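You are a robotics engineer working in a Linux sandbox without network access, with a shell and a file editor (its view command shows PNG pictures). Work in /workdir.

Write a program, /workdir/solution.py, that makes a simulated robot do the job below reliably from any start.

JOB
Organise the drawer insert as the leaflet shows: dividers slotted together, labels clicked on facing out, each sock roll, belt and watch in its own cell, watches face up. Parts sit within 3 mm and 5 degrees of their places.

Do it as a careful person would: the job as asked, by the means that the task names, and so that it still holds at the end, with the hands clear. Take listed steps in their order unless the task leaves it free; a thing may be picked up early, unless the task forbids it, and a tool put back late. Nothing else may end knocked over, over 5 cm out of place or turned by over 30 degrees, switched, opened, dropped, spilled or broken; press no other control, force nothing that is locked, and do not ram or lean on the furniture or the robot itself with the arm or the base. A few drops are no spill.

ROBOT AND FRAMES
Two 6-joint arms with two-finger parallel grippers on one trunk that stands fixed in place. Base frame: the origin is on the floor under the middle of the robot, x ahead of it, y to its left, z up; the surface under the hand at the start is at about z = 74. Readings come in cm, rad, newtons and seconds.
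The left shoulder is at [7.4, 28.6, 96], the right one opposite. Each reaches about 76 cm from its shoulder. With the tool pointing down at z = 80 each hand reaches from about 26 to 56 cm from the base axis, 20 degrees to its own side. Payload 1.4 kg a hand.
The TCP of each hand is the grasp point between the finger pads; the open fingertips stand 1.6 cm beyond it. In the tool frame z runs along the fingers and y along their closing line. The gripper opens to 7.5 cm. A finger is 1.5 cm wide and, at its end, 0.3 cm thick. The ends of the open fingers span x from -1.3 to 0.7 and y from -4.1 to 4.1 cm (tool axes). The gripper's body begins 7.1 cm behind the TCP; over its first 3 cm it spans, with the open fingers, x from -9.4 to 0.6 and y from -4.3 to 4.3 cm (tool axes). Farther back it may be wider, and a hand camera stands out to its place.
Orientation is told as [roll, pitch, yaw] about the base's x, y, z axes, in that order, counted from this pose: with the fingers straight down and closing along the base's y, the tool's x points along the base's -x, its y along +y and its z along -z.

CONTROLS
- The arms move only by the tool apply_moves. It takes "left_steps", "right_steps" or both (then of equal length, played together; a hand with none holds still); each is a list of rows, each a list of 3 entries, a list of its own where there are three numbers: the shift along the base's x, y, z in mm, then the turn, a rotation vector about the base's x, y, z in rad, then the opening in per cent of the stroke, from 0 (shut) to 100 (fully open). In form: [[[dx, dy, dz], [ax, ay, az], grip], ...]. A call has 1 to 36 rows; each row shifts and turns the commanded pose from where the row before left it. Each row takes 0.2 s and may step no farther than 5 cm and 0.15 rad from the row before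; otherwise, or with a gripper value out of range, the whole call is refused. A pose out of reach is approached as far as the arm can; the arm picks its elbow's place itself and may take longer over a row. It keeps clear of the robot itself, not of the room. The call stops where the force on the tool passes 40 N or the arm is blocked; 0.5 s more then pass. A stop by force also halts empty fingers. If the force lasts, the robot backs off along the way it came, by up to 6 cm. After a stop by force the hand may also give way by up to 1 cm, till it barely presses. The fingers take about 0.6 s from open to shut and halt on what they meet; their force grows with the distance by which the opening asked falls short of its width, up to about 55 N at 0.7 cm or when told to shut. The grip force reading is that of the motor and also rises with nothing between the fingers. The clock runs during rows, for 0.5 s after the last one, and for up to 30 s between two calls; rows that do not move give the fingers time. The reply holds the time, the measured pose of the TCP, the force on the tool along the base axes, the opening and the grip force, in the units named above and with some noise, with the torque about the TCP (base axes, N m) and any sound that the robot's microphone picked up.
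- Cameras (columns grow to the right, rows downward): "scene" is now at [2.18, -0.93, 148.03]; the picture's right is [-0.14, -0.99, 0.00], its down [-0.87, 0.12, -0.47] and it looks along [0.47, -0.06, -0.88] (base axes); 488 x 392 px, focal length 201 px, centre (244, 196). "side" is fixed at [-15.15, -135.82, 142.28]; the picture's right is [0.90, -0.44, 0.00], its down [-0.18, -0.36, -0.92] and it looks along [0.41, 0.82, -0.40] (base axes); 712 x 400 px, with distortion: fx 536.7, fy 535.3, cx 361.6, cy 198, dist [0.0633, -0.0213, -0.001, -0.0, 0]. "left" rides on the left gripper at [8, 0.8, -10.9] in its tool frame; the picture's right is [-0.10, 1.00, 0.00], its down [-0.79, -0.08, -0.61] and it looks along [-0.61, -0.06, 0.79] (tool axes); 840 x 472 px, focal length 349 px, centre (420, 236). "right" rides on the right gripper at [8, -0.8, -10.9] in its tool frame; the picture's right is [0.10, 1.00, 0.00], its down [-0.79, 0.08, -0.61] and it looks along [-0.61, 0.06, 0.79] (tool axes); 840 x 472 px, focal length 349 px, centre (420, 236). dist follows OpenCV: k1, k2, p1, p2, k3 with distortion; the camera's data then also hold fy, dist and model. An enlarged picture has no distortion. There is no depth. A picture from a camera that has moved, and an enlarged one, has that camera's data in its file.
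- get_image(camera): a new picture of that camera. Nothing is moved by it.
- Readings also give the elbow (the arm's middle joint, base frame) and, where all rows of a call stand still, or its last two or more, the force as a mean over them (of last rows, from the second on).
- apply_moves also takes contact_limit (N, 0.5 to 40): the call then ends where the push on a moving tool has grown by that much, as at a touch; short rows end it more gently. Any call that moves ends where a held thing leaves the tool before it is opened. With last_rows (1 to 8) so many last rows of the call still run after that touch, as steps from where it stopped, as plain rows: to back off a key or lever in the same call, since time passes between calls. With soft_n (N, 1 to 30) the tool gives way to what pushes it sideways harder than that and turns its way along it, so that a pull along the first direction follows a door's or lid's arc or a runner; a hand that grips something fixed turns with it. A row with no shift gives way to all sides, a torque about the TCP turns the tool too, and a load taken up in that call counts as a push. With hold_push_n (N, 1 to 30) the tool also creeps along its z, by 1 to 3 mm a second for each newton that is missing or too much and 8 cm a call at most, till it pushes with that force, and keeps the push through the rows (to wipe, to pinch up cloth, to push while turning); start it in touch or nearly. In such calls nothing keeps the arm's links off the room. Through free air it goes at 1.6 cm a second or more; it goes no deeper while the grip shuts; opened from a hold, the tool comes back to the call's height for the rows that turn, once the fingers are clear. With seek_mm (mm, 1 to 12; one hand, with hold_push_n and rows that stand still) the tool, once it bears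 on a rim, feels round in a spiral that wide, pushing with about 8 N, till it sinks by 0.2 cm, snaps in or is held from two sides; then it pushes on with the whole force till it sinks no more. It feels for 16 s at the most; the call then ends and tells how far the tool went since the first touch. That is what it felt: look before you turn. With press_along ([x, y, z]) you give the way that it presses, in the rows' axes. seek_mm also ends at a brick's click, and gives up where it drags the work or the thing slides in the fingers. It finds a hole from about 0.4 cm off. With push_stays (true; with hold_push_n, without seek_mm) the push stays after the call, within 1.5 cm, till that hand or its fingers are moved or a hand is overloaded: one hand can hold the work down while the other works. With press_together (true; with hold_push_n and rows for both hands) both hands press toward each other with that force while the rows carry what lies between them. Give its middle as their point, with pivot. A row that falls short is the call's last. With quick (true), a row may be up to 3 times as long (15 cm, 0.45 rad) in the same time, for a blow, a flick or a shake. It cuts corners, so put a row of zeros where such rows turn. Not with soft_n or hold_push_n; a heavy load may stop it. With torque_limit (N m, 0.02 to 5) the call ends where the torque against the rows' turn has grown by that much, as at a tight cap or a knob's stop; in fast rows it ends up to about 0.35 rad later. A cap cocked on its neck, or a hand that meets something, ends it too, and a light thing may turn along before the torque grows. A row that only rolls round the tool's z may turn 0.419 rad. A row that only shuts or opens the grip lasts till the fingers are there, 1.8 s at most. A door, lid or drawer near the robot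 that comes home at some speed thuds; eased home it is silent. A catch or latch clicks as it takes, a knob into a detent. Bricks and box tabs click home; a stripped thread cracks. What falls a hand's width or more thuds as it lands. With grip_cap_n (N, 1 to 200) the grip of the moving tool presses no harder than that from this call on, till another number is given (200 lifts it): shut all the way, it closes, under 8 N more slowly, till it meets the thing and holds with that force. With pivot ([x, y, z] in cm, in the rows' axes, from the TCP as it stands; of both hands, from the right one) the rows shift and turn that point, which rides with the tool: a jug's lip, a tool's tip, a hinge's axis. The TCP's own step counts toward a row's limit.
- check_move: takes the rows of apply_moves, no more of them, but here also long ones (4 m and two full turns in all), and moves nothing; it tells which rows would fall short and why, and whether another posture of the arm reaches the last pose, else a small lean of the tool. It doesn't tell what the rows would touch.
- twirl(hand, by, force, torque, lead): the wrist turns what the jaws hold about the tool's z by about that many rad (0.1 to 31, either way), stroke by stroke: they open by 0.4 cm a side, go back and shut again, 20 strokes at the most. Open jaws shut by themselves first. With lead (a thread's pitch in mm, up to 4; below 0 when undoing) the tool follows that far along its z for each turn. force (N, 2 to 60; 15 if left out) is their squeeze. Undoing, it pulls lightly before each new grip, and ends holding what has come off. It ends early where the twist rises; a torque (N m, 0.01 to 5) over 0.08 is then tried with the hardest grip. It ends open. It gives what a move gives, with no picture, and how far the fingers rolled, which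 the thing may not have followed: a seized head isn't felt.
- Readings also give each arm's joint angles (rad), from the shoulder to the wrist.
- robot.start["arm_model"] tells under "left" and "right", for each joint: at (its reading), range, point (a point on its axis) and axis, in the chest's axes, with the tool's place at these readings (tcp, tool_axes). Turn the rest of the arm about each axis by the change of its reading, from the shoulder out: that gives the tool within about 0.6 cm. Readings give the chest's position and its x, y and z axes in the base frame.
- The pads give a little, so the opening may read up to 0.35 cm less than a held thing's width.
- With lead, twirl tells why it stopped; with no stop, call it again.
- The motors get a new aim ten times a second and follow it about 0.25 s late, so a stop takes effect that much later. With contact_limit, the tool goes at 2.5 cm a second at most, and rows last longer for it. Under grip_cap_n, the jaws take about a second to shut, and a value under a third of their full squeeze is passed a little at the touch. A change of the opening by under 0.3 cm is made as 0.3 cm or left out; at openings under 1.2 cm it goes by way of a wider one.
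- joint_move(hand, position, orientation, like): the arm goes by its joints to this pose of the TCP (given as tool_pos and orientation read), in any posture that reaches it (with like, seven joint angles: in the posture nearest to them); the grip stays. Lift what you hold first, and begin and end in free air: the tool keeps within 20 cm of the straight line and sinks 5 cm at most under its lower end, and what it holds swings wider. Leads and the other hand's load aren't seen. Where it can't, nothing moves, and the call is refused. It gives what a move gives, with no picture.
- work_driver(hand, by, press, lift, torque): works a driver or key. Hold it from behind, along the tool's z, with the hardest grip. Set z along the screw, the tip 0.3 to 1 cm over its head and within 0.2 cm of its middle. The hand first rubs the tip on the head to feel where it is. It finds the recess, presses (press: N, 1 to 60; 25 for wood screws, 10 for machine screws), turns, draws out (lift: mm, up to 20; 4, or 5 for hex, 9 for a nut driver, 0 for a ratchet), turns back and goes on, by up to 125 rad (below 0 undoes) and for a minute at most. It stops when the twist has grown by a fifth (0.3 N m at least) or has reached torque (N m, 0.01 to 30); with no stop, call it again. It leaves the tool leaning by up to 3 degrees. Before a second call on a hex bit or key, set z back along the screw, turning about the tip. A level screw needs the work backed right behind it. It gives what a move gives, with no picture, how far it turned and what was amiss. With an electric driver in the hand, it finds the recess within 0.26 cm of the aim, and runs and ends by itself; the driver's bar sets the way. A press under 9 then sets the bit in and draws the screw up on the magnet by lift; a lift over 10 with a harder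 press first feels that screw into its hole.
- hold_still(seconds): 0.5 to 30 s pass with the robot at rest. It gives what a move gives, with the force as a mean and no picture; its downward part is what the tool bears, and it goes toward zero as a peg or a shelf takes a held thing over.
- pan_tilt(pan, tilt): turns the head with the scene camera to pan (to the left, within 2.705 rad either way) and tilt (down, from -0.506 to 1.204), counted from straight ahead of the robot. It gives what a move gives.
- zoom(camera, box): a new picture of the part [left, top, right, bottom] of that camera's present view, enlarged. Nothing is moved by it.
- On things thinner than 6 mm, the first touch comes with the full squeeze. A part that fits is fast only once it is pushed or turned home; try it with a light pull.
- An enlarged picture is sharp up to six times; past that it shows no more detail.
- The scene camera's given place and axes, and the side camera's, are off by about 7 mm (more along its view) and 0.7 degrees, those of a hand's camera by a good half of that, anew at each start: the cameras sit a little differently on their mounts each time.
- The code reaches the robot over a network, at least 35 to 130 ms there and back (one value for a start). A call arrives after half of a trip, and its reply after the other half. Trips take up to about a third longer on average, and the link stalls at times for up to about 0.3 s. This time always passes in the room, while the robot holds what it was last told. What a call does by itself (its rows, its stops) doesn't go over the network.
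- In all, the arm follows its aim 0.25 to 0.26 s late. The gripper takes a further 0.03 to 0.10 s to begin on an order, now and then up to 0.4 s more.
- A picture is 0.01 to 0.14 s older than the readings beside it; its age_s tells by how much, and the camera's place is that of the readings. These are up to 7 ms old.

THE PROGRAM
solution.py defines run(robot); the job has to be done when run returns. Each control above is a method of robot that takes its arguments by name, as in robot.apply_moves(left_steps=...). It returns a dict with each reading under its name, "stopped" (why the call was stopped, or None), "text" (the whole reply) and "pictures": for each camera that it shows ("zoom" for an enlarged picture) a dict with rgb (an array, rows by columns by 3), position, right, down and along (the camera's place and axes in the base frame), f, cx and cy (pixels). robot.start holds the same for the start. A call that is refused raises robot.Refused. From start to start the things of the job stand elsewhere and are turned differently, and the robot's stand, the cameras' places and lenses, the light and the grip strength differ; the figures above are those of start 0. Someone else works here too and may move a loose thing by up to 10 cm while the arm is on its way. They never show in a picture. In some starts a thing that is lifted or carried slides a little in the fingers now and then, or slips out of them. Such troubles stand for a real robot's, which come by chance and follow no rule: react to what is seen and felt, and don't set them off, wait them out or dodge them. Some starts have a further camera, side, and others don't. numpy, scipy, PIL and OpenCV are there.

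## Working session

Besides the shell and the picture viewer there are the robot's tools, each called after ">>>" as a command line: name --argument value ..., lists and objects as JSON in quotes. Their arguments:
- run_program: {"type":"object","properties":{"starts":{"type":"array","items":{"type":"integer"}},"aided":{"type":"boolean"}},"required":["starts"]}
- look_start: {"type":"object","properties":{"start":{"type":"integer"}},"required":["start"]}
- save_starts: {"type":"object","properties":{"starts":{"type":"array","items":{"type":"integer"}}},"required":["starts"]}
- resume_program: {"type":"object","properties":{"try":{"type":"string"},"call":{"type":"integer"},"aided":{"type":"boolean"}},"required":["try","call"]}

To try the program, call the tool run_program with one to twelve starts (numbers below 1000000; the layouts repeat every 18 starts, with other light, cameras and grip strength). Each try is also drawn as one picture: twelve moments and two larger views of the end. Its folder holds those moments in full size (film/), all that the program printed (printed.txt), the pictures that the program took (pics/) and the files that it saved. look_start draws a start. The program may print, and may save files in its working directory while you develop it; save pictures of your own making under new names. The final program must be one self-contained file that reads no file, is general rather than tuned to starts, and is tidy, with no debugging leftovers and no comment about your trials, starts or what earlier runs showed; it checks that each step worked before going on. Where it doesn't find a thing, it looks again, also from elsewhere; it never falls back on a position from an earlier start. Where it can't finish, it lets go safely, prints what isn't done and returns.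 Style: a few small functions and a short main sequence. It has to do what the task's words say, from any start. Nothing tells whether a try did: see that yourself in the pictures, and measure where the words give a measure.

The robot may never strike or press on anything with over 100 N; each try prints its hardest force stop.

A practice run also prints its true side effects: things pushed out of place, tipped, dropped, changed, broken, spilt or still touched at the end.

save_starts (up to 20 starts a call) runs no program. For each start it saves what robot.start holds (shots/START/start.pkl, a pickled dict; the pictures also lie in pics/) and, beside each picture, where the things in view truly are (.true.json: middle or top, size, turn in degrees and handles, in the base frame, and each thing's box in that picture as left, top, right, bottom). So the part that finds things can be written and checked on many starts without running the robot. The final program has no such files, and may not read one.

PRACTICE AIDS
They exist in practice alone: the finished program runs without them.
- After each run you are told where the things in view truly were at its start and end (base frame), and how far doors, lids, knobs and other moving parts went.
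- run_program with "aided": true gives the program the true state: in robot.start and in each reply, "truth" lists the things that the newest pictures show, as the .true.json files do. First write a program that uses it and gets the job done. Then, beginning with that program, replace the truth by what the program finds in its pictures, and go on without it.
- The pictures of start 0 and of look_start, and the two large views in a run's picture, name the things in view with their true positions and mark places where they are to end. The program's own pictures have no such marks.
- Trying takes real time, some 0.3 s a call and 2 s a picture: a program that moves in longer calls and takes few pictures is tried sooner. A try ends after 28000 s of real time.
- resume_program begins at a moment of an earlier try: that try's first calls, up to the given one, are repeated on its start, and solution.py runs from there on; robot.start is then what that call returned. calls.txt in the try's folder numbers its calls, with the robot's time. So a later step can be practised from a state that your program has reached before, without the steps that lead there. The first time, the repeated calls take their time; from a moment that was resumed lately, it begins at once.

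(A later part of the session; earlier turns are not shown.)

```bash
cd /workdir; cat src/d_arm.py src/e_motion.py
```

```text
# ---------------------------------------------------------------- the arms

DOWN = np.diag([-1.0, 1, -1])
UPPER_ARM, FOREARM, WRIST, HAND = 26.4, np.array([24.5, 0, 6]), 7.4, np.array([-4.4, 0, -16.63])
JOINT_LOW = np.array([-2.4, -1.2, 0.58, -1.46, -1.45, -1.97])
JOINT_HIGH = np.array([2.4, 1.9, 2.9, 1.46, 1.45, 1.97])
TUCKED = np.array([0.1, 1.7, 1.1])       # shoulder, elbow and wrist that hold the hand high and near
STIFFNESS = np.array([80, 80, 80, 10, 10, 10])


def hand_pose(p, yaw=0.0, pitch=0.0, roll=0.0):
    """A pose of the hand; it points down at first, and a pitch leans it the way it faces."""
    return frame(rz(yaw) @ ry(-pitch) @ rx(roll) @ DOWN, p)


def chain(q):
    """The pose of the hand from the arm's foot, and a point on and the axis of each joint."""
    turned = rz(q[0])
    shoulder = 2 * turned[:, 0]
    elbow = shoulder + UPPER_ARM * (turned @ ry(q[1]))[:, 2]
    wrist = elbow + turned @ ry(q[1] + q[2] - np.pi / 2) @ FOREARM
    pitched = turned @ ry(q[1] + q[2] + q[3] - np.pi)
    knuckle = wrist - WRIST * pitched[:, 2]
    R = pitched @ rx(q[4]) @ rz(q[5])
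    return (frame(R @ DOWN, knuckle + R @ HAND),
            np.array([0 * elbow, shoulder, elbow, wrist, knuckle, knuckle]),
            np.array([turned[:, 2], *[turned[:, 1]] * 3, pitched[:, 0], R[:, 2]]))


def angles_for(T):
    """The joint angles for a pose of the hand from the arm's foot; NaN where it is too far."""
    R = T[:3, :3] @ DOWN
    knuckle = T[:3, 3] - R @ HAND
    turn = np.arctan2(knuckle[1], knuckle[0])
    M = rz(-turn) @ R
    pitch = np.arctan2(M[0, 2], M[2, 2])
    r = np.hypot(*knuckle[:2]) - 2 + WRIST * np.sin(pitch)
    z = knuckle[2] + WRIST * np.cos(pitch)
    length = np.hypot(FOREARM[0], FOREARM[2])
    cos = (r * r + z * z - UPPER_ARM ** 2 - length ** 2) / (2 * UPPER_ARM * length)
    bend = np.arccos(cos) if abs(cos) <= 1 else np.nan
    shoulder = np.arctan2(r, z) - np.arctan2(length * np.sin(bend), UPPER_ARM + length * cos)
    elbow = bend + np.arctan2(FOREARM[2], FOREARM[0])
    return np.array([turn, shoulder, elbow, np.pi + pitch - shoulder - elbow,
                     -np.arcsin(np.clip(M[1, 2], -1, 1)), np.arctan2(M[1, 0], M[1, 1])])


def weight_torques(T, points, axes):
    """About what each joint bears of the arm's own weight (N m)."""
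    middles = np.vstack([(points[:-1] + points[1:]) / 2, apply(T, [-3.5, 0, -9])])
    masses = np.triu(np.tile([0, 1.4, 1.0, 0.4, 0.4, 0.9], (6, 1)))
    lever = masses @ middles - masses.sum(1)[:, None] * points
    return 0.098 * (lever[:, 0] * axes[:, 1] - lever[:, 1] * axes[:, 0])


USUAL = np.array([0, 0.5, 1.4, np.pi - 1.9, 0, 0])
USUAL_HAND = chain(USUAL)[0]


class Calibration:
    """Learns, picture by picture, where a hand and its camera truly are for the angles read."""
    SIGMA = np.r_[np.array([1, 1, 1, 4, 3, 4]) * DEG,    # zero of each joint
                  [1.0] * 3, [1.5 * DEG] * 3,            # foot of the arm
                  [0.1] * 3, [0.45 * DEG] * 3,           # length of the hand, turn of its camera
                  np.array([0, .1, .1, .5, .5, .5]) * DEG + 1e-6,    # sag under weight
                  [0.12 * DEG] * 6,                      # play, by the way a joint last moved
                  [0.4] * 3, 0.15]                       # trim of the readings, and its limit
    NOISE = spread(0.03, 0.08)

    def __init__(self, foot, mount):
        self.foot, self.mount = foot, mount
        self.x, self.cov, self.sightings = np.zeros(34), np.eye(34), []

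    def offset(self, q, play, p):
        """The true angles less those read, which are trimmed to place the hand well in a usual posture."""
        T, points, axes = chain(q)
        trim = 0.85 * (USUAL_HAND - chain(USUAL + p[:6])[0])[:3, 3] + p[30:33]
        turns = np.linalg.solve(np.c_[np.cross(axes, T[:3, 3] - points), axes].T, np.r_[trim, 0, 0, 0])
        turns /= max(1, abs(turns).max() / 0.13 / np.exp(p[33]))
        return p[:6] + p[18:24] * weight_torques(T, points, axes) + p[24:30] * play + turns

    def hand(self, q, play, x=None):
        p = self.SIGMA * (self.x if x is None else x)
        return nudge(self.foot, p[6:12]) @ chain(q + self.offset(q, play, p))[0] @ shift(*p[12:15])

    def angles(self, T, play=0.0, rounds=4):
        p = self.SIGMA * self.x
        q = true = angles_for(inv(nudge(self.foot, p[6:12])) @ T @ shift(*-p[12:15]))
        for _ in range(0 if np.isnan(true).any() else rounds):
            q = true - self.offset(q, play, p)
        return q

    def camera(self, q, play, x=None):
        x = self.x if x is None else x
        turn = nudge(np.eye(4), np.r_[0, 0, 0, (self.SIGMA * x)[15:18]])
        return self.hand(q, play, x) @ turn @ self.mount

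    def rates(self, q, play):
        T = self.camera(q, play)
        return np.array([gap(T, self.camera(q, play, self.x + d)) for d in np.eye(34) / 50]).T * 50

    def doubt(self, rates):
        return np.linalg.cholesky(rates @ self.cov @ rates.T + 4 * self.NOISE @ self.NOISE.T)

    def learn(self, q, play, rates, camera, info):
        info = np.linalg.solve(np.eye(6) + info @ self.NOISE @ self.NOISE.T, info)
        self.sightings = [s for s in self.sightings if abs(s[0] - q).max() > 0.03][-80:]
        self.sightings.append((q, play, rates, camera, info))
        self.solve()

    def solve(self):
        """Fits the sightings, giving most weight to those near the last one."""
        for stage in range(3):
            total, pull = np.eye(34), -self.x
            for q, play, rates, camera, info in self.sightings:
                miss = gap(self.camera(q, play), camera)
                weight = info / (1 + (miss @ info @ miss / 25 if stage else 0))
                weight /= 1 + (norm(q - self.sightings[-1][0]) / 0.6) ** 2
                total, pull = total + rates.T @ weight @ rates, pull + rates.T @ weight @ miss
            self.cov = np.linalg.inv(total)
            self.x = self.x + self.cov @ pull

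    def renew(self):
        """Fits all sightings afresh, about what has been learnt so far."""
        self.sightings = [(q, play, self.rates(q, play), *rest) for q, play, _, *rest in self.sightings]
        self.solve()


def read_pose(reading, side):
    """The pose of a hand in the robot's base frame, as its motors tell it."""
    R = Rotation.from_euler('xyz', reading[side + '_orientation']).as_matrix()
    return frame(R @ DOWN, reading[side + '_tool_pos'])


FEET = {'left': shift(6, 30, 96), 'right': shift(6, -30, 96)}


def find_mount(pictures, mount, width):
    """Where a hand's camera truly sits on it, from the outline of the fingers in its pictures."""
    view = View(dict(pictures[0], rgb=np.mean([p['rgb'] for p in pictures], 0)), mount)
    *parts, body = hand_parts(np.eye(4), width)
    parts, view.cover = [Thing(BACKDROP)] + parts, [body]
    share, _ = search(view, parts, [], spread(0.5, 0.2), np.zeros(3), 0.9, 8)
    return inv(parts[0].T) @ view.T, share
# ---------------------------------------------------------------- moving an arm

def clearances(parts, obstacles, cap):
    """The least distance of each obstacle from these things, up to cap."""
    points = np.vstack([apply(t.T, t.shape.points) for t in parts])
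    low, high, least = points.min(0) - cap, points.max(0) + cap, np.full(len(obstacles), float(cap))
    for k, obstacle in enumerate(obstacles):
        corners = apply(obstacle.T, obstacle.shape.corners)
        if (corners.min(0) < high).all() and (corners.max(0) > low).all():
            least[k] = obstacle.distance(points, cap).min()
            edges = apply(obstacle.T, obstacle.shape.points)
            edges = edges[((edges > low) & (edges < high)).all(1)]
            if len(edges):
                least[k] = min(least[k], *[t.distance(edges, cap).min() for t in parts])
    return least


def clearance(parts, obstacles, cap=2.0):
    return clearances(parts, obstacles, cap).min()


def raised(hand, height):
    """A hand's pose moved up, square to its closing line."""
    up = np.array([0, 0, 1]) - hand[2, 1] * hand[:3, 1]
    return shift(*up * height / norm(up)) @ hand


def eased(count):
    return (1 - np.cos(np.pi * np.arange(1, count + 1) / count)) / 2


class Arm:
    """Brings a hand to true poses in the world, against the friction in the arm's joints."""

    def __init__(self, robot, side):
        self.robot, self.side = robot, side
        mount = inv(read_pose(robot.start, side)) @ camera_pose(robot.start['pictures'][side])
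        self.calibration = Calibration(FEET[side], mount)
        self.q = self.aim = angles_for(inv(FEET[side]) @ read_pose(robot.start, side))
        self.play, self.bias = np.zeros(6), np.zeros(6)
        self.drag = np.array([0.25, 0.8, 0.45, 0.55, 0.55, 0.4]) * DEG
        self.opening, self.held, self.hold, self.span = 7.5, None, None, 0.0
        self.heard, self.astray = '', False
        self.update(robot.start)

    def update(self, reply):
        q = angles_for(inv(FEET[self.side]) @ read_pose(reply, self.side))
        self.play = np.clip(self.play + (q - self.q) / (0.15 * DEG), -1, 1)
        self.q, self.reply, self.width = q, reply, reply[self.side + '_width']
        self.T = self.calibration.hand(q, self.play)
        if self.held and self.width < 0.4 * self.span:
            self.held = None
        if self.held:
            self.held.T = self.T @ self.hold

    def parts(self, T=None, width=None):
        """The hand and what it holds, at a pose."""
        T = self.T if T is None else T
        parts = hand_parts(T, self.width if width is None else width) + [Thing(WRIST_PARTS, T)]
        return parts + ([Thing(self.held.shape, T @ self.hold)] if self.held else [])

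    def outline(self):
        """All of the arm that can hide something from another camera."""
        joints = apply(self.calibration.foot, chain(self.q)[1][1:5])
        cube = box(*[(-4.5, 4.5)] * 3)
        links = Shape([(np.vstack([a + cube, b + cube]), BLACK) for a, b in zip(joints, joints[1:])], 50)
        return self.parts()[:4] + [Thing(links)]

    def room(self, T):
        """How far (rad) the joints would be from their limits at a pose; below 0: out of reach."""
        q = self.calibration.angles(T, rounds=1)
        return np.nan_to_num(np.minimum(q - JOINT_LOW, JOINT_HIGH - q).min(), nan=-1.0)

    def send(self, aims, **options):
        """Commands these joint angles, one row each or more where the step is long."""
        rows, poses = [], [chain(aim)[0] for aim in [self.aim] + list(aims)]
        for A, B in zip(poses, poses[1:]):
            step = gap(A, B)
            n = int(max(norm(step[:3]) / 4.5, norm(step[3:]) / 0.14)) + 1
            rows += [[list(step[:3] * 10 / n), list(step[3:] / n), self.opening / 0.075]] * n
        self.aim, held = aims[-1], self.held
        for k in range(0, len(rows), 36):
            self.update(self.robot.apply_moves(**{self.side + '_steps': rows[k:k + 36]}, **options))
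            self.heard += str(self.reply.get('heard', ''))
            faults = [text for key, text in self.reply.items()
                      if text and (key == 'stopped' or 'out of reach' in key)]
            if faults or held is not self.held:
                self.aim, self.astray = self.q + self.bias, True
                raise Trouble(f'the {self.side} arm stopped: {(faults + ["the grip is empty"])[0]}')

    def back_off(self, height=6.0):
        """Lifts the hand from what it may touch; after a stop, it also sets the commanded pose anew."""
        for rise in (height, height / 2):
            if self.room(raised(self.T, rise)) > 0:
                self.slide(raised(self.T, rise), 1.0, not self.astray)
                break
        if self.astray:
            self.aim, self.astray = np.clip(self.q + self.bias, JOINT_LOW, JOINT_HIGH), False
            T = FEET[self.side] @ chain(self.aim)[0]
            angles = Rotation.from_matrix(T[:3, :3] @ DOWN).as_euler('xyz')
            self.update(self.robot.joint_move(hand=self.side, position=list(T[:3, 3]), orientation=list(angles),
                                              like=self.reply[self.side + '_joint angles']))

    def follow(self, path, free=True):
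        """Moves through these joint angles, each aimed beyond by what its friction will take."""
        before, at, lead, way, aims = self.q, self.q, self.aim - self.q, np.zeros(6), []
        for q in path:
            moves = abs(q - at) > 0.07 * DEG
            way, at = np.where(moves, np.sign(q - at), way), np.where(moves, q, at)
            aims.append(at + np.where(way, self.bias + self.drag * way, lead))
        self.send(aims + aims[-1:])
        if free:
            short = np.clip(at - self.q, -0.6 * DEG, 0.6 * DEG) * abs(way)
            stuck = abs(self.q - before) < 0.04 * DEG
            self.bias = self.bias + np.where(stuck, 0.07 * DEG * way, 0.25 * short)
            self.drag = np.maximum(self.drag + 0.08 * short * way, 0.1 * DEG)

    def slide(self, T, step=1.0, free=True):
        """Moves the hand in a straight line."""
        x = gap(self.T, T)
        count = int(1.6 * max(norm(x[:3]), 25 * norm(x[3:])) / step) + 1
        poses = [nudge(self.T, s * x) for s in eased(count)]
        if min(self.room(pose) for pose in poses) < -0.04:
            raise Trouble(f'a pose is out of reach of the {self.side} arm')
        change = self.calibration.angles(T) - self.q
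        play = np.where(abs(change) > 0.3 * DEG, np.sign(change), self.play)
        self.follow([self.calibration.angles(pose, play) for pose in poses], free)

    def settle(self, T, within=0.1, points=np.zeros((1, 3)), tries=8):
        """Slides to a pose and corrects till the given points of the hand are near their places."""
        for _ in range(tries):
            miss = norm(apply(self.T, points) - apply(T, points)).max()
            if miss < within and norm(gap(self.T, T)[3:]) < 10 * DEG * within:
                break
            self.slide(T)

    def urge(self, T):
        """Aims farther by as much as the hand has stayed short of a pose."""
        short = self.calibration.angles(T, self.play) - self.q
        self.send([self.aim + s * short for s in (0.5, 1, 1)])

    def bear(self, T, force, point):
        """Aims at a pose and so far beyond it that the arm's soft joints push with this force (N)."""
        q = self.calibration.angles(T)
        hand, points, axes = chain(q)
        X = hand @ inv(T)
        torques = np.cross(axes, apply(X, point) - points) @ X[:3, :3] @ force / 100
        goal = q + self.bias + torques / STIFFNESS + self.drag * np.tanh(torques / STIFFNESS / DEG)
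        self.send([self.aim + s * (goal - self.aim) for s in (0.25, 0.5, 0.75, 1, 1)])

    def relax(self):
        """Takes the strain off the joints where they stand."""
        self.bear(self.T, np.zeros(3), self.T[:3, 3])

    def swing(self, goal, obstacles, margin=1.5):
        """Moves by the joints to these angles, in an arc high or near enough to clear the obstacles."""
        def room(q):
            return clearances(self.parts(self.calibration.hand(q, 0)), obstacles, margin)

        needed = np.minimum(room(self.q), room(goal))
        needed = np.minimum(needed - 0.15, 0.7 * needed)
        for rise, tuck in ((0, 0), (0.1, 0), (0.2, 0), (0.35, 0), (0.1, 0.4), (0.2, 0.7), (0.5, 0), (0, 1),
                           (0.35, 1)):
            s = eased(int(max(abs(goal - self.q).max(), 2 * rise + tuck) / 0.05) + 3)
            path, arc = self.q + np.outer(s, goal - self.q), 4 * s * (1 - s)
            path[:, 1:4] += tuck * arc[:, None] * (TUCKED - path[:, 1:4])
            path[:, 1] -= rise * np.sqrt(arc)
            if all((room(q) >= needed).all() for q in path):
                return self.follow(path)
        raise Trouble(f'no free way for the {self.side} arm')

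    def grip(self, opening, rows=3, **options):
        self.opening = float(np.clip(opening, 0, 7.5))
        self.send([self.aim] * rows, **options)

    def take(self, thing):
        self.held, self.hold = thing, inv(self.T) @ thing.T

    def let_go(self, extra=0.9):
        self.held = None
        self.grip(max(self.width, self.span) + extra)
        self.back_off()
```

```bash
cd /workdir; cat src/f_bench.py src/g_carry.py
```

```text
# ---------------------------------------------------------------- the work place

def copies(things):
    return [Thing(t.shape, t.T) for t in things]


def shifted(view, X):
    """Moves a view, with the hand that it sees, by the transform X."""
    for part in [view] + view.cover:
        part.T = X @ part.T


class Bench:
    """What is known of the work place, and the ways to look at it."""

    def __init__(self, robot, dividers, labels, items):
        self.robot, self.dividers, self.labels, self.items = robot, dividers, labels, items
        self.left, self.right = self.arms = Arm(robot, 'left'), Arm(robot, 'right')
        self.parts = dividers + labels + items
        self.insert, self.rack = self.kit = [Thing(INSERT), Thing(RACK)]
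        self.unseen, self.limits = [UNSEEN], []
        self.head = self.lookout = None

    def things(self, *but):
        """Everything that is known to stand on the table."""
        but += tuple(arm.held for arm in self.arms)
        return [t for t in self.kit + self.parts + self.unseen if t.T is not None and t not in but]

    def scenery(self, *but):
        return self.things(*but) + self.limits[:1]

    def other(self, arm):
        return self.left if arm is self.right else self.right

    def obstacles(self, arm):
        return self.things() + self.limits + [Thing(GUARD, self.other(arm).T)]

    def fits(self, arm, T, margin):
        """Whether a hand reaches a pose and has room there."""
        return arm.room(T) > 0.06 and clearance(arm.parts(T), self.obstacles(arm), margin) >= margin

    def travel(self, arm, T, margin=1.5):
        if arm.room(T) < -0.04:
            raise Trouble(f'a pose is out of reach of the {arm.side} arm')
        if arm is self.right:
            self.lookout = None
        arm.swing(arm.calibration.angles(T), self.obstacles(arm), margin)

    def park(self, arm):
        s = 1 if arm is self.left else -1
        goal = angles_for(inv(FEET[arm.side]) @ hand_pose((13, 55 * s, 100), 70 * DEG * s))
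        if arm is self.right:
            self.lookout = None
        if abs(goal - arm.q).max() > 0.1:
            arm.swing(goal, self.obstacles(arm) if self.limits else [])

    def make_way(self, arm, watch=False):
        """Takes the other arm aside; the right one can go where its camera watches the insert."""
        if arm is self.right or not watch:
            self.park(self.other(arm))
        elif not self.lookout:
            poses = (hand_pose((x, -37, 25), yaw * DEG, pitch * DEG)
                     for pitch in (42, 28) for yaw in (80, 68, 56) for x in (-4, 2, -8))
            pose = next((T for T in poses if self.right.room(T) > 0.1), None)
            if pose is None:
                return self.park(self.right)
            self.right.grip(0, 1)
            self.travel(self.right, pose)
            self.lookout = self.look(self.right)

    def picture(self, camera, T):
        """A new view from a camera that is thought to be at this pose, or at a function of its own."""
        picture = self.robot.get_image(camera=camera)['pictures'][camera]
        view = View(picture, T(camera_pose(picture)))
        view.camera, view.picture = camera, picture
        return view

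    def enlarged(self, view, point, breadth):
        """A new and sharper view of so many cm around a point of a view whose camera has not moved."""
        half = view.f * breadth / 2 / norm(point - view.T[:3, 3]) * view.size / view.size[0]
        half = np.clip(half, view.size / 12, view.size / 2.2)
        middle = np.clip(view.pixel(np.array(point, float)), half, view.size - half)
        zoom = self.robot.zoom(camera=view.camera, box=np.r_[middle - half, middle + half].tolist())
        zoom = zoom['pictures']['zoom']
        close = View(zoom, view.T @ inv(camera_pose(view.picture)) @ camera_pose(zoom))
        close.cover = view.cover + [t for arm in self.arms if arm.side != view.camera and self.limits
                                    for t in arm.outline()]
        return close

    def watch(self, point, breadth):
        """Views of a place from the head and, if it is on the lookout, from the right hand."""
        return [self.enlarged(view, point, breadth) for view in (self.head, self.lookout) if view]

    def find_kit(self):
        """Finds the insert and the rack with the head's camera, and from them the arms' feet."""
        for tilt in (1.0, 0.9, 1.1):
            self.robot.pan_tilt(pan=0.05, tilt=tilt)
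            view, kit = self.picture('scene', lambda T: shift(-42, 0, -74.8) @ T), copies(self.things(UNSEEN))
            search(view, kit, [], spread([7, 7, 0.7], [0.7, 0.7, 3]), np.zeros(3), 0.7, 8)
            shifted(view, inv(kit[0].T))
            views = [self.enlarged(view, (0, y, 0), 78) for y in (-30, 0, 30)]
            kit = copies(self.things(UNSEEN))
            share = fit(views, kit, [], spread(0.5, 0.5), np.zeros(3))[0]
            log('kit', share)
            if share > 0.62:
                break
        else:
            raise Trouble('the drawer insert was not found')
        shifted(view, inv(kit[0].T))
        told = camera_pose(view.picture)
        base = frame(rz(gap(told, view.T)[5]), view.T[:3, 3]) @ shift(*-told[:3, 3])
        self.head, self.limits = view, [Thing(PLATFORM, base), Thing(PLATFORM, base @ shift(1.3)), BEYOND]
        for arm in self.arms:
            arm.calibration.foot = base @ FEET[arm.side]
            arm.update(arm.reply)

    def on_insert(self, T):
        return (abs(apply(inv(self.insert.T), T[:3, 3])[:2]) < (13, 16)).all()

    def follow_insert(self):
        """Measures the insert again; if it has been shifted, its places and contents go along."""
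        riders = [t for t in self.things(self.rack, UNSEEN) if self.on_insert(t.T)]
        view, others = self.enlarged(self.head, self.insert.middle(), 56), self.scenery(*riders)
        centre, near, far = self.insert.T[:3, 3], copies(riders), copies(riders)
        share = fit([view], near, others, spread([0.15, 0.15, 0], [0, 0, 0.5]), centre)[0]
        if share < 0.5:
            better = search(view, far, others, spread([4, 4, 0], [0, 0, 10]), centre, 0.6)[0]
            share, near = (better, far) if better > share + 0.15 else (share, near)
        X = near[0].T @ inv(self.insert.T)
        log('  insert', round(share, 2), gap(np.eye(4), X)[[0, 1, 5]] * [1, 1, 57]); keep(None, 'insert', view, riders[1:])
        if share > 0.5 and norm(apply(X, INSERT.corners) - INSERT.corners).max() > 0.2:
            for thing in riders:
                thing.T = X @ thing.T
            for part in self.parts:
                part.place = X @ part.place
            return X
        return np.eye(4)

    def look(self, arm):
        """A view from a hand's camera, placed by the kit; it also refines the arm's calibration."""
        calibration = arm.calibration
        view = self.picture(arm.side, lambda _: calibration.camera(arm.q, arm.play))
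        view.cover, eye = hand_parts(view.T @ inv(calibration.mount), arm.width), view.T[:3, 3]
        rates = calibration.rates(arm.q, arm.play)
        doubt = calibration.doubt(rates)
        blur = norm(pixel_rates(view, apply(view.T, [[0, 0, 28]] * 2), np.eye(2), eye) @ doubt).max()
        marks = self.kit + [d for d in self.dividers if d.known and d is not arm.held]
        kit, others = copies(marks), self.scenery(*marks) + self.other(arm).outline() + arm.parts()[4:]
        view.share, info = fit([view], kit, others, 1.5 * doubt, eye) if blur < 4 else (0.0, None)
        if view.share < 0.5:
            far = copies(marks)
            share, far_info = search(view, far, others, doubt * max(1.3, 5 / blur), eye, 0.7)
            if share > max(0.55, view.share + 0.15):
                view.share, info, kit = share, far_info, far
        if view.share > 0.35:
            shifted(view, inv(kit[0].T))
            calibration.learn(arm.q, arm.play, rates, view.T, info)
            arm.update(arm.reply)
        return view

    def calibrate(self, arm):
        """Shows the kit to a hand's camera in varied postures, the first of them well above it."""
        s = 1 if arm is self.left else -1
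        stances = [((-2, 4 * s, 20), -25 * s, 15, 0), ((-6, 14 * s, 20), 15 * s, 5, 0),
                   ((0, 2 * s, 15), -70 * s, 25, 0), ((-4, 8 * s, 14), 30 * s, 20, 15 * s),
                   ((2, 22 * s, 14), -40 * s, 0, -10 * s), ((-9, -4 * s, 13), -95 * s, 20, 0),
                   ((0, 0, 13), 0, 30, 0), ((-4, 16 * s, 12), -80 * s, -10, 0),
                   ((6, -6 * s, 13), -35 * s, 20, 0)]
        calibration, pictures = arm.calibration, []
        for p, *turns in stances:
            poses = [hand_pose(p, *np.add(turns, (0, lean, 0)) * DEG) for lean in (0, 10, 20, 30)]
            for T in [T for T in poses if self.fits(arm, T, 3)][:1]:
                self.travel(arm, T, 3)
                pictures.append(self.look(arm).picture)
                calibration.renew()
        calibration.mount, share = find_mount(pictures, calibration.mount, arm.width)
        log('mount', arm.side, share, calibration.mount[:3, 3], len(calibration.sightings))
        if len(calibration.sightings) < 4 or share < 0.7:
            raise Trouble(f'the {arm.side} arm could not be calibrated')
        calibration.renew()
        arm.update(arm.reply)

    def inspect(self, point, count=1, back=7.5):
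        """Views of a point from the nearer hand's camera: a steep one first, then from other sides."""
        point = np.array(point, float)
        arm = min(self.arms, key=lambda a: norm(a.calibration.foot[:3, 3] - point) - 8 * (a is self.left))
        self.make_way(arm, self.lookout and point[1] > -5)
        if arm.opening < 7.5:
            arm.grip(7.5, 1)
        turns = itertools.product(range(-150, 151, 15), (-20, -10, 0, 10, 20, 32, 45), (0, -22, 22, -42, 42))
        poses = [hand_pose(point, *np.multiply(angles, DEG)) @ shift(z=-back) for angles in turns]
        poses = [T for T in poses if arm.room(T) > 0.12]
        eyes = np.array([(T @ arm.calibration.mount)[:3, 3] - point for T in poses]).reshape(-1, 3)
        eyes /= norm(eyes)[:, None]
        merit = eyes[:, 2] - [0.05 * abs(arm.calibration.angles(T, rounds=0) - arm.q).max() for T in poses]
        apart, views = np.full(len(poses), 0.6), []
        for _ in range(count):
            for k in np.argsort(-merit - 1.5 * apart):
                sight = point + np.outer(np.arange(3.5, back + 10, 0.3), eyes[k])
                if (self.fits(arm, poses[k], 1.5)
                        and all(t.distance(sight).min() > 0.3 for t in self.kit + self.limits)):
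                    self.travel(arm, poses[k])
                    views.append(self.look(arm))
                    apart = np.minimum(apart, norm(eyes - eyes[k]))
                    break
        return [self.balance(view) for view in views]

    def balance(self, view):
        return balance(view, self.scenery(*self.labels, *self.items, UNSEEN))

    def from_above(self, *points):
        """The head's views of these places, with both arms out of its way."""
        for arm in self.arms:
            self.park(arm)
        return [self.balance(self.enlarged(self.head, point, 60)) for point in points]
# ---------------------------------------------------------------- picking up and putting down

Grasp = namedtuple('Grasp', 'T width cost')     # the hand's pose on a part, and the width it holds
Spot = namedtuple('Spot', 'put rest way')       # where a part is let go, where it then rests, and how
LAST_RESORT = 2.0                               # the cost of a grasp that is only taken at need


class Part(Thing):
    """A thing that has to be brought to its place; its kind tells how it is found, held and checked."""
    squeeze, loose = 200, (0.12, 3.0)   # the force of the grip on it; how far it shifts and turns in that
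    hover, headroom = 4.5, 6.0          # how far over a spot it is brought, and the arm has to reach
    watched = True                      # whether the right hand's camera is to watch it being fitted

    def __init__(self, name, shape, place, T=None):
        super().__init__(shape, T, name)
        self.place, self.known, self.done = place, T is not None, False
        self.breadth, self.failed = 1.6 * norm(np.ptp(shape.corners, axis=0)), []

    def slack(self, T):
        """How much wider than it the fingers open to take it from a pose."""
        return 1.0

    def stops(self, bench):
        return []

    def vantage(self, arm, hand):
        """Where the hand takes a last look before it goes to this pose."""
        return raised(hand, 6)


def grasp_at(centre, R, depth, width, cost=0.0):
    """A grasp whose fingertips go this deep past a centre."""
    return Grasp(frame(R, centre) @ shift(0.13, 0, depth - 1.52), width, cost)


def reach_ease(arm, hand, headroom):
    """How easily an arm reaches a pose and the way up from it, up to 1; below 0: not safely."""
    if hand[2, 2] > -0.35 or arm.room(hand) < 0:
        return -9.0
    return min(1.0, (min(arm.room(hand), arm.room(raised(hand, headroom))) - 0.08) / 0.25)


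def space_ease(hand, opening, obstacles):
    """How much room a hand has at a pose, up to 1; below 0: too little."""
    *fingers, body = hand_parts(hand, opening)
    return min(1.0, (clearance(fingers, obstacles, 0.3) - 0.09) / 0.06,
               (clearance(hand_parts(raised(hand, 0.4), opening)[:2], obstacles, 0.6) - 0.12) / 0.4,
               clearance([body, Thing(WRIST_PARTS, hand)], obstacles, 1.6) - 0.6)


def strain(hand):
    """A cost for leaning, and a high one where that lays the hand's camera flat."""
    return 0.5 * np.arccos(-hand[2, 2].clip(-1, 1)) ** 2 + 2 * (hand[2, 0] < -0.75)


def plan_move(bench, part):
    """The arm, grasp and spot that begin the shortest series of regrasps to the part's place."""
    obstacles, memory = bench.things(part) + bench.limits, {}
    choices = list(itertools.product(bench.arms, part.grasps()))
    favoured = [(arm, grasp) for arm, grasp in choices if grasp.cost < LAST_RESORT and not any(
        a is arm and abs(g.T - grasp.T).max() < 0.3 for a, g in part.failed)]

    def recall(function, hand, key, *args):
        entry = function, (hand.round(2) + 0.0).tobytes(), key
        if entry not in memory:
            memory[entry] = function(*args)
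        return memory[entry]

    def moves(T, level, least):
        """The worth of each way from a pose to the spots of a level, given with their onward worth."""
        for arm, grasp in favoured if least >= 0 else choices:
            for spot, onward in level:
                ends = (T @ grasp.T, grasp.width + part.slack(T)), (spot.put @ grasp.T, grasp.width + 0.4)
                ease = recall(reach_ease, ends[0][0], (arm, 0), arm, ends[0][0], 6)
                if ease <= least:
                    break
                ease = min(ease, recall(reach_ease, ends[1][0], (arm, 1), arm, ends[1][0], part.headroom))
                for hand, opening in ends:
                    if ease > least:
                        ease = min(ease, recall(space_ease, hand, opening, hand, opening, obstacles))
                if ease > least:
                    yield onward + ease - grasp.cost - sum(strain(hand) for hand, _ in ends), arm, grasp, spot

    for least in (0.0, -0.3):
        level, rest = [(goal, goal.rest[2, 3] - goal.put[2, 3]) for goal in part.goals()], part.stops(bench)
        while level:
            best = max(moves(part.T, level, least), key=lambda move: move[0], default=None)
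            if best:
                return best[1:]
            worth = [[move[0] for move in moves(stop.rest, level, least + 0.1)] for stop in rest]
            level = [(stop, max(w)) for stop, w in zip(rest, worth) if w]
            rest = [stop for stop, w in zip(rest, worth) if not w]
    return None, None, None


def pick_up(bench, arm, part, grasp):
    """Takes a part and lifts it, once it has been seen in its place from right above."""
    bench.make_way(arm, part.watched)
    arm.grip(grasp.width + part.slack(part.T), 1)
    bench.travel(arm, part.vantage(arm, part.T @ grasp.T))
    part.confirm(bench, arm)
    hand = part.T @ grasp.T
    arm.settle(raised(hand, 2.5), 0.2)
    arm.settle(hand, 0.12)
    if norm(gap(hand, arm.T)[:3]) > 0.5:
        raise Trouble('the fingers do not get down beside it')
    arm.grip(0, 1, grip_cap_n=part.squeeze)
    log('  picked', bench.robot.n, 'width', arm.width, 'of', grasp.width, 'force', arm.reply[arm.side + '_grasp_force'], gap(hand, arm.T)[:3])
    if not 0.5 * grasp.width < arm.width < grasp.width + 0.9:
        raise Trouble('the fingers did not catch it')
    x = gap(inv(grasp.T), inv(arm.T) @ part.T)
    part.T, arm.span = arm.T @ nudge(inv(grasp.T), x * [1, 0, 1, 0, 1, 0]), grasp.width
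    arm.take(part)
    arm.back_off()


def measure(part, views, others, near, far, centre):
    """Fits a part to views within the near doubt; or within the far one, where that is clearly better."""
    results = []
    for afar in (0, 1, 1):
        trial = Thing(part.shape, part.T)
        if afar:
            match(views, [trial], others, far, centre)
        results.append((fit(views, [trial], others, near, centre)[0] - 0.1 * afar, trial.T))
        if results[0][0] > 0.8:
            break
    log('  measure', part.name, *[(round(float(s), 2), gap(part.T, T)[:3], (gap(part.T, T)[3:] / DEG).round(1)) for s, T in results[:1] + sorted(results[1:], key=lambda r: -r[0])[:1]])
    share, part.T = max(results, key=lambda r: r[0])
    for v in views: keep(None, 'measure', v, [part])
    return share


def check_hold(bench, arm):
    """Measures where a held part sits between the fingers, in which it may have slid."""
    part, axes = arm.held, arm.T[:3, :3]
    views = [bench.look(arm)] + bench.watch(part.middle(), part.breadth)
    slide, turn = part.loose
    near = spread([slide, 0.04, slide], [0.2 * turn, turn, 0.2 * turn], axes)
    far = spread([0.5, 0.02, 0.5], [0.1, min(125 / part.breadth, 12), 0.1], axes)
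    measure(part, views, bench.scenery(), near, far, arm.T[:3, 3])
    arm.take(part)


def set_down(bench, arm, place):
    """Lowers a part stage by stage, watching that it does not catch on anything, and lets go."""
    hand = place @ inv(arm.hold)
    arm.settle(shift(z=arm.held.hover - 1.5) @ hand, 0.25)
    for height, within in ((2.5, 0.25), (0.5, 0.1), (0, 0.13)):
        arm.slide(shift(z=height) @ hand, 0.7, False)
        if arm.T[2, 3] > hand[2, 3] + height + 0.6:
            raise Trouble('it has caught on something')
        arm.settle(shift(z=height) @ hand, within, tries=4)
    log('  set down', gap(place, arm.held.T)[:3], gap(place, arm.held.T)[3:] / DEG)
    room = clearance(hand_parts(arm.T, arm.span)[:2], bench.things(), 0.8)
    log('  room', round(room, 2))
    arm.let_go(max(2 * room - 0.2, 0.45))


def deliver(bench, arm, spot, tries=4):
    """Brings the held part to a spot and leaves it there."""
    part = arm.held
    try:
        bench.travel(arm, shift(z=part.hover) @ spot.put @ inv(arm.hold))
        X = bench.follow_insert() if bench.on_insert(spot.put) else np.eye(4)
        if not np.allclose(X, np.eye(4)):
            spot = Spot(X @ spot.put, X @ spot.rest, spot.way)
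            bench.travel(arm, shift(z=part.hover) @ spot.put @ inv(arm.hold))
        check_hold(bench, arm)
        spot.way(bench, arm, spot.put)
        part.T = spot.rest
    except Trouble as trouble:
        if not arm.held or tries == 1:
            raise
        print(f'{part.name}: {trouble}; trying again')
        arm.back_off(max(1.0, spot.put[2, 3] + part.hover - part.T[2, 3]))
        deliver(bench, arm, spot, tries - 1)


def recover(bench, arm, origin):
    """Frees a hand after a mishap; what it still holds goes back to where it came from."""
    for step in (lambda: arm.held and arm.back_off(),
                 lambda: arm.held and deliver(bench, arm, Spot(origin, origin, set_down), 1),
                 lambda: arm.let_go(), lambda: arm.astray and arm.back_off(2)):
        with contextlib.suppress(Trouble):
            step()


def bring(bench, part, mishaps=4):
    """Brings a part to its place, by way of stops where one grasp will not do. Tells if it is there."""
    for _ in range(mishaps + 8):
        arm = None
        try:
            if not part.known:
                part.locate(bench)
                part.known = True
            if part.done or not mishaps:
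                break
            origin = part.T
            arm, grasp, spot = plan_move(bench, part)
            if not arm:
                log('NO PLAN', part.name, part.T)
                break
            log('MOVE', part.name, bench.robot.n, arm.side, grasp.width, 'from', part.T[:3, 3], describe(part.T @ grasp.T), 'to', spot.put[:3, 3], describe(spot.put @ grasp.T), spot.way.__name__, 't', arm.reply['time'])
            pick_up(bench, arm, part, grasp)
            deliver(bench, arm, spot)
            part.review(bench, arm)
        except Trouble as trouble:
            print(f'{part.name}: {trouble}')
            log('TROUBLE', bench.robot.n, part.name, trouble)
            part.known, mishaps = False, mishaps - 1
            part.failed += [(arm, grasp)] if arm else []
            for hand in bench.arms:
                if hand is arm or hand.astray:
                    recover(bench, hand, origin if arm else None)
            if mishaps < 0:
                break
    return part.done
```

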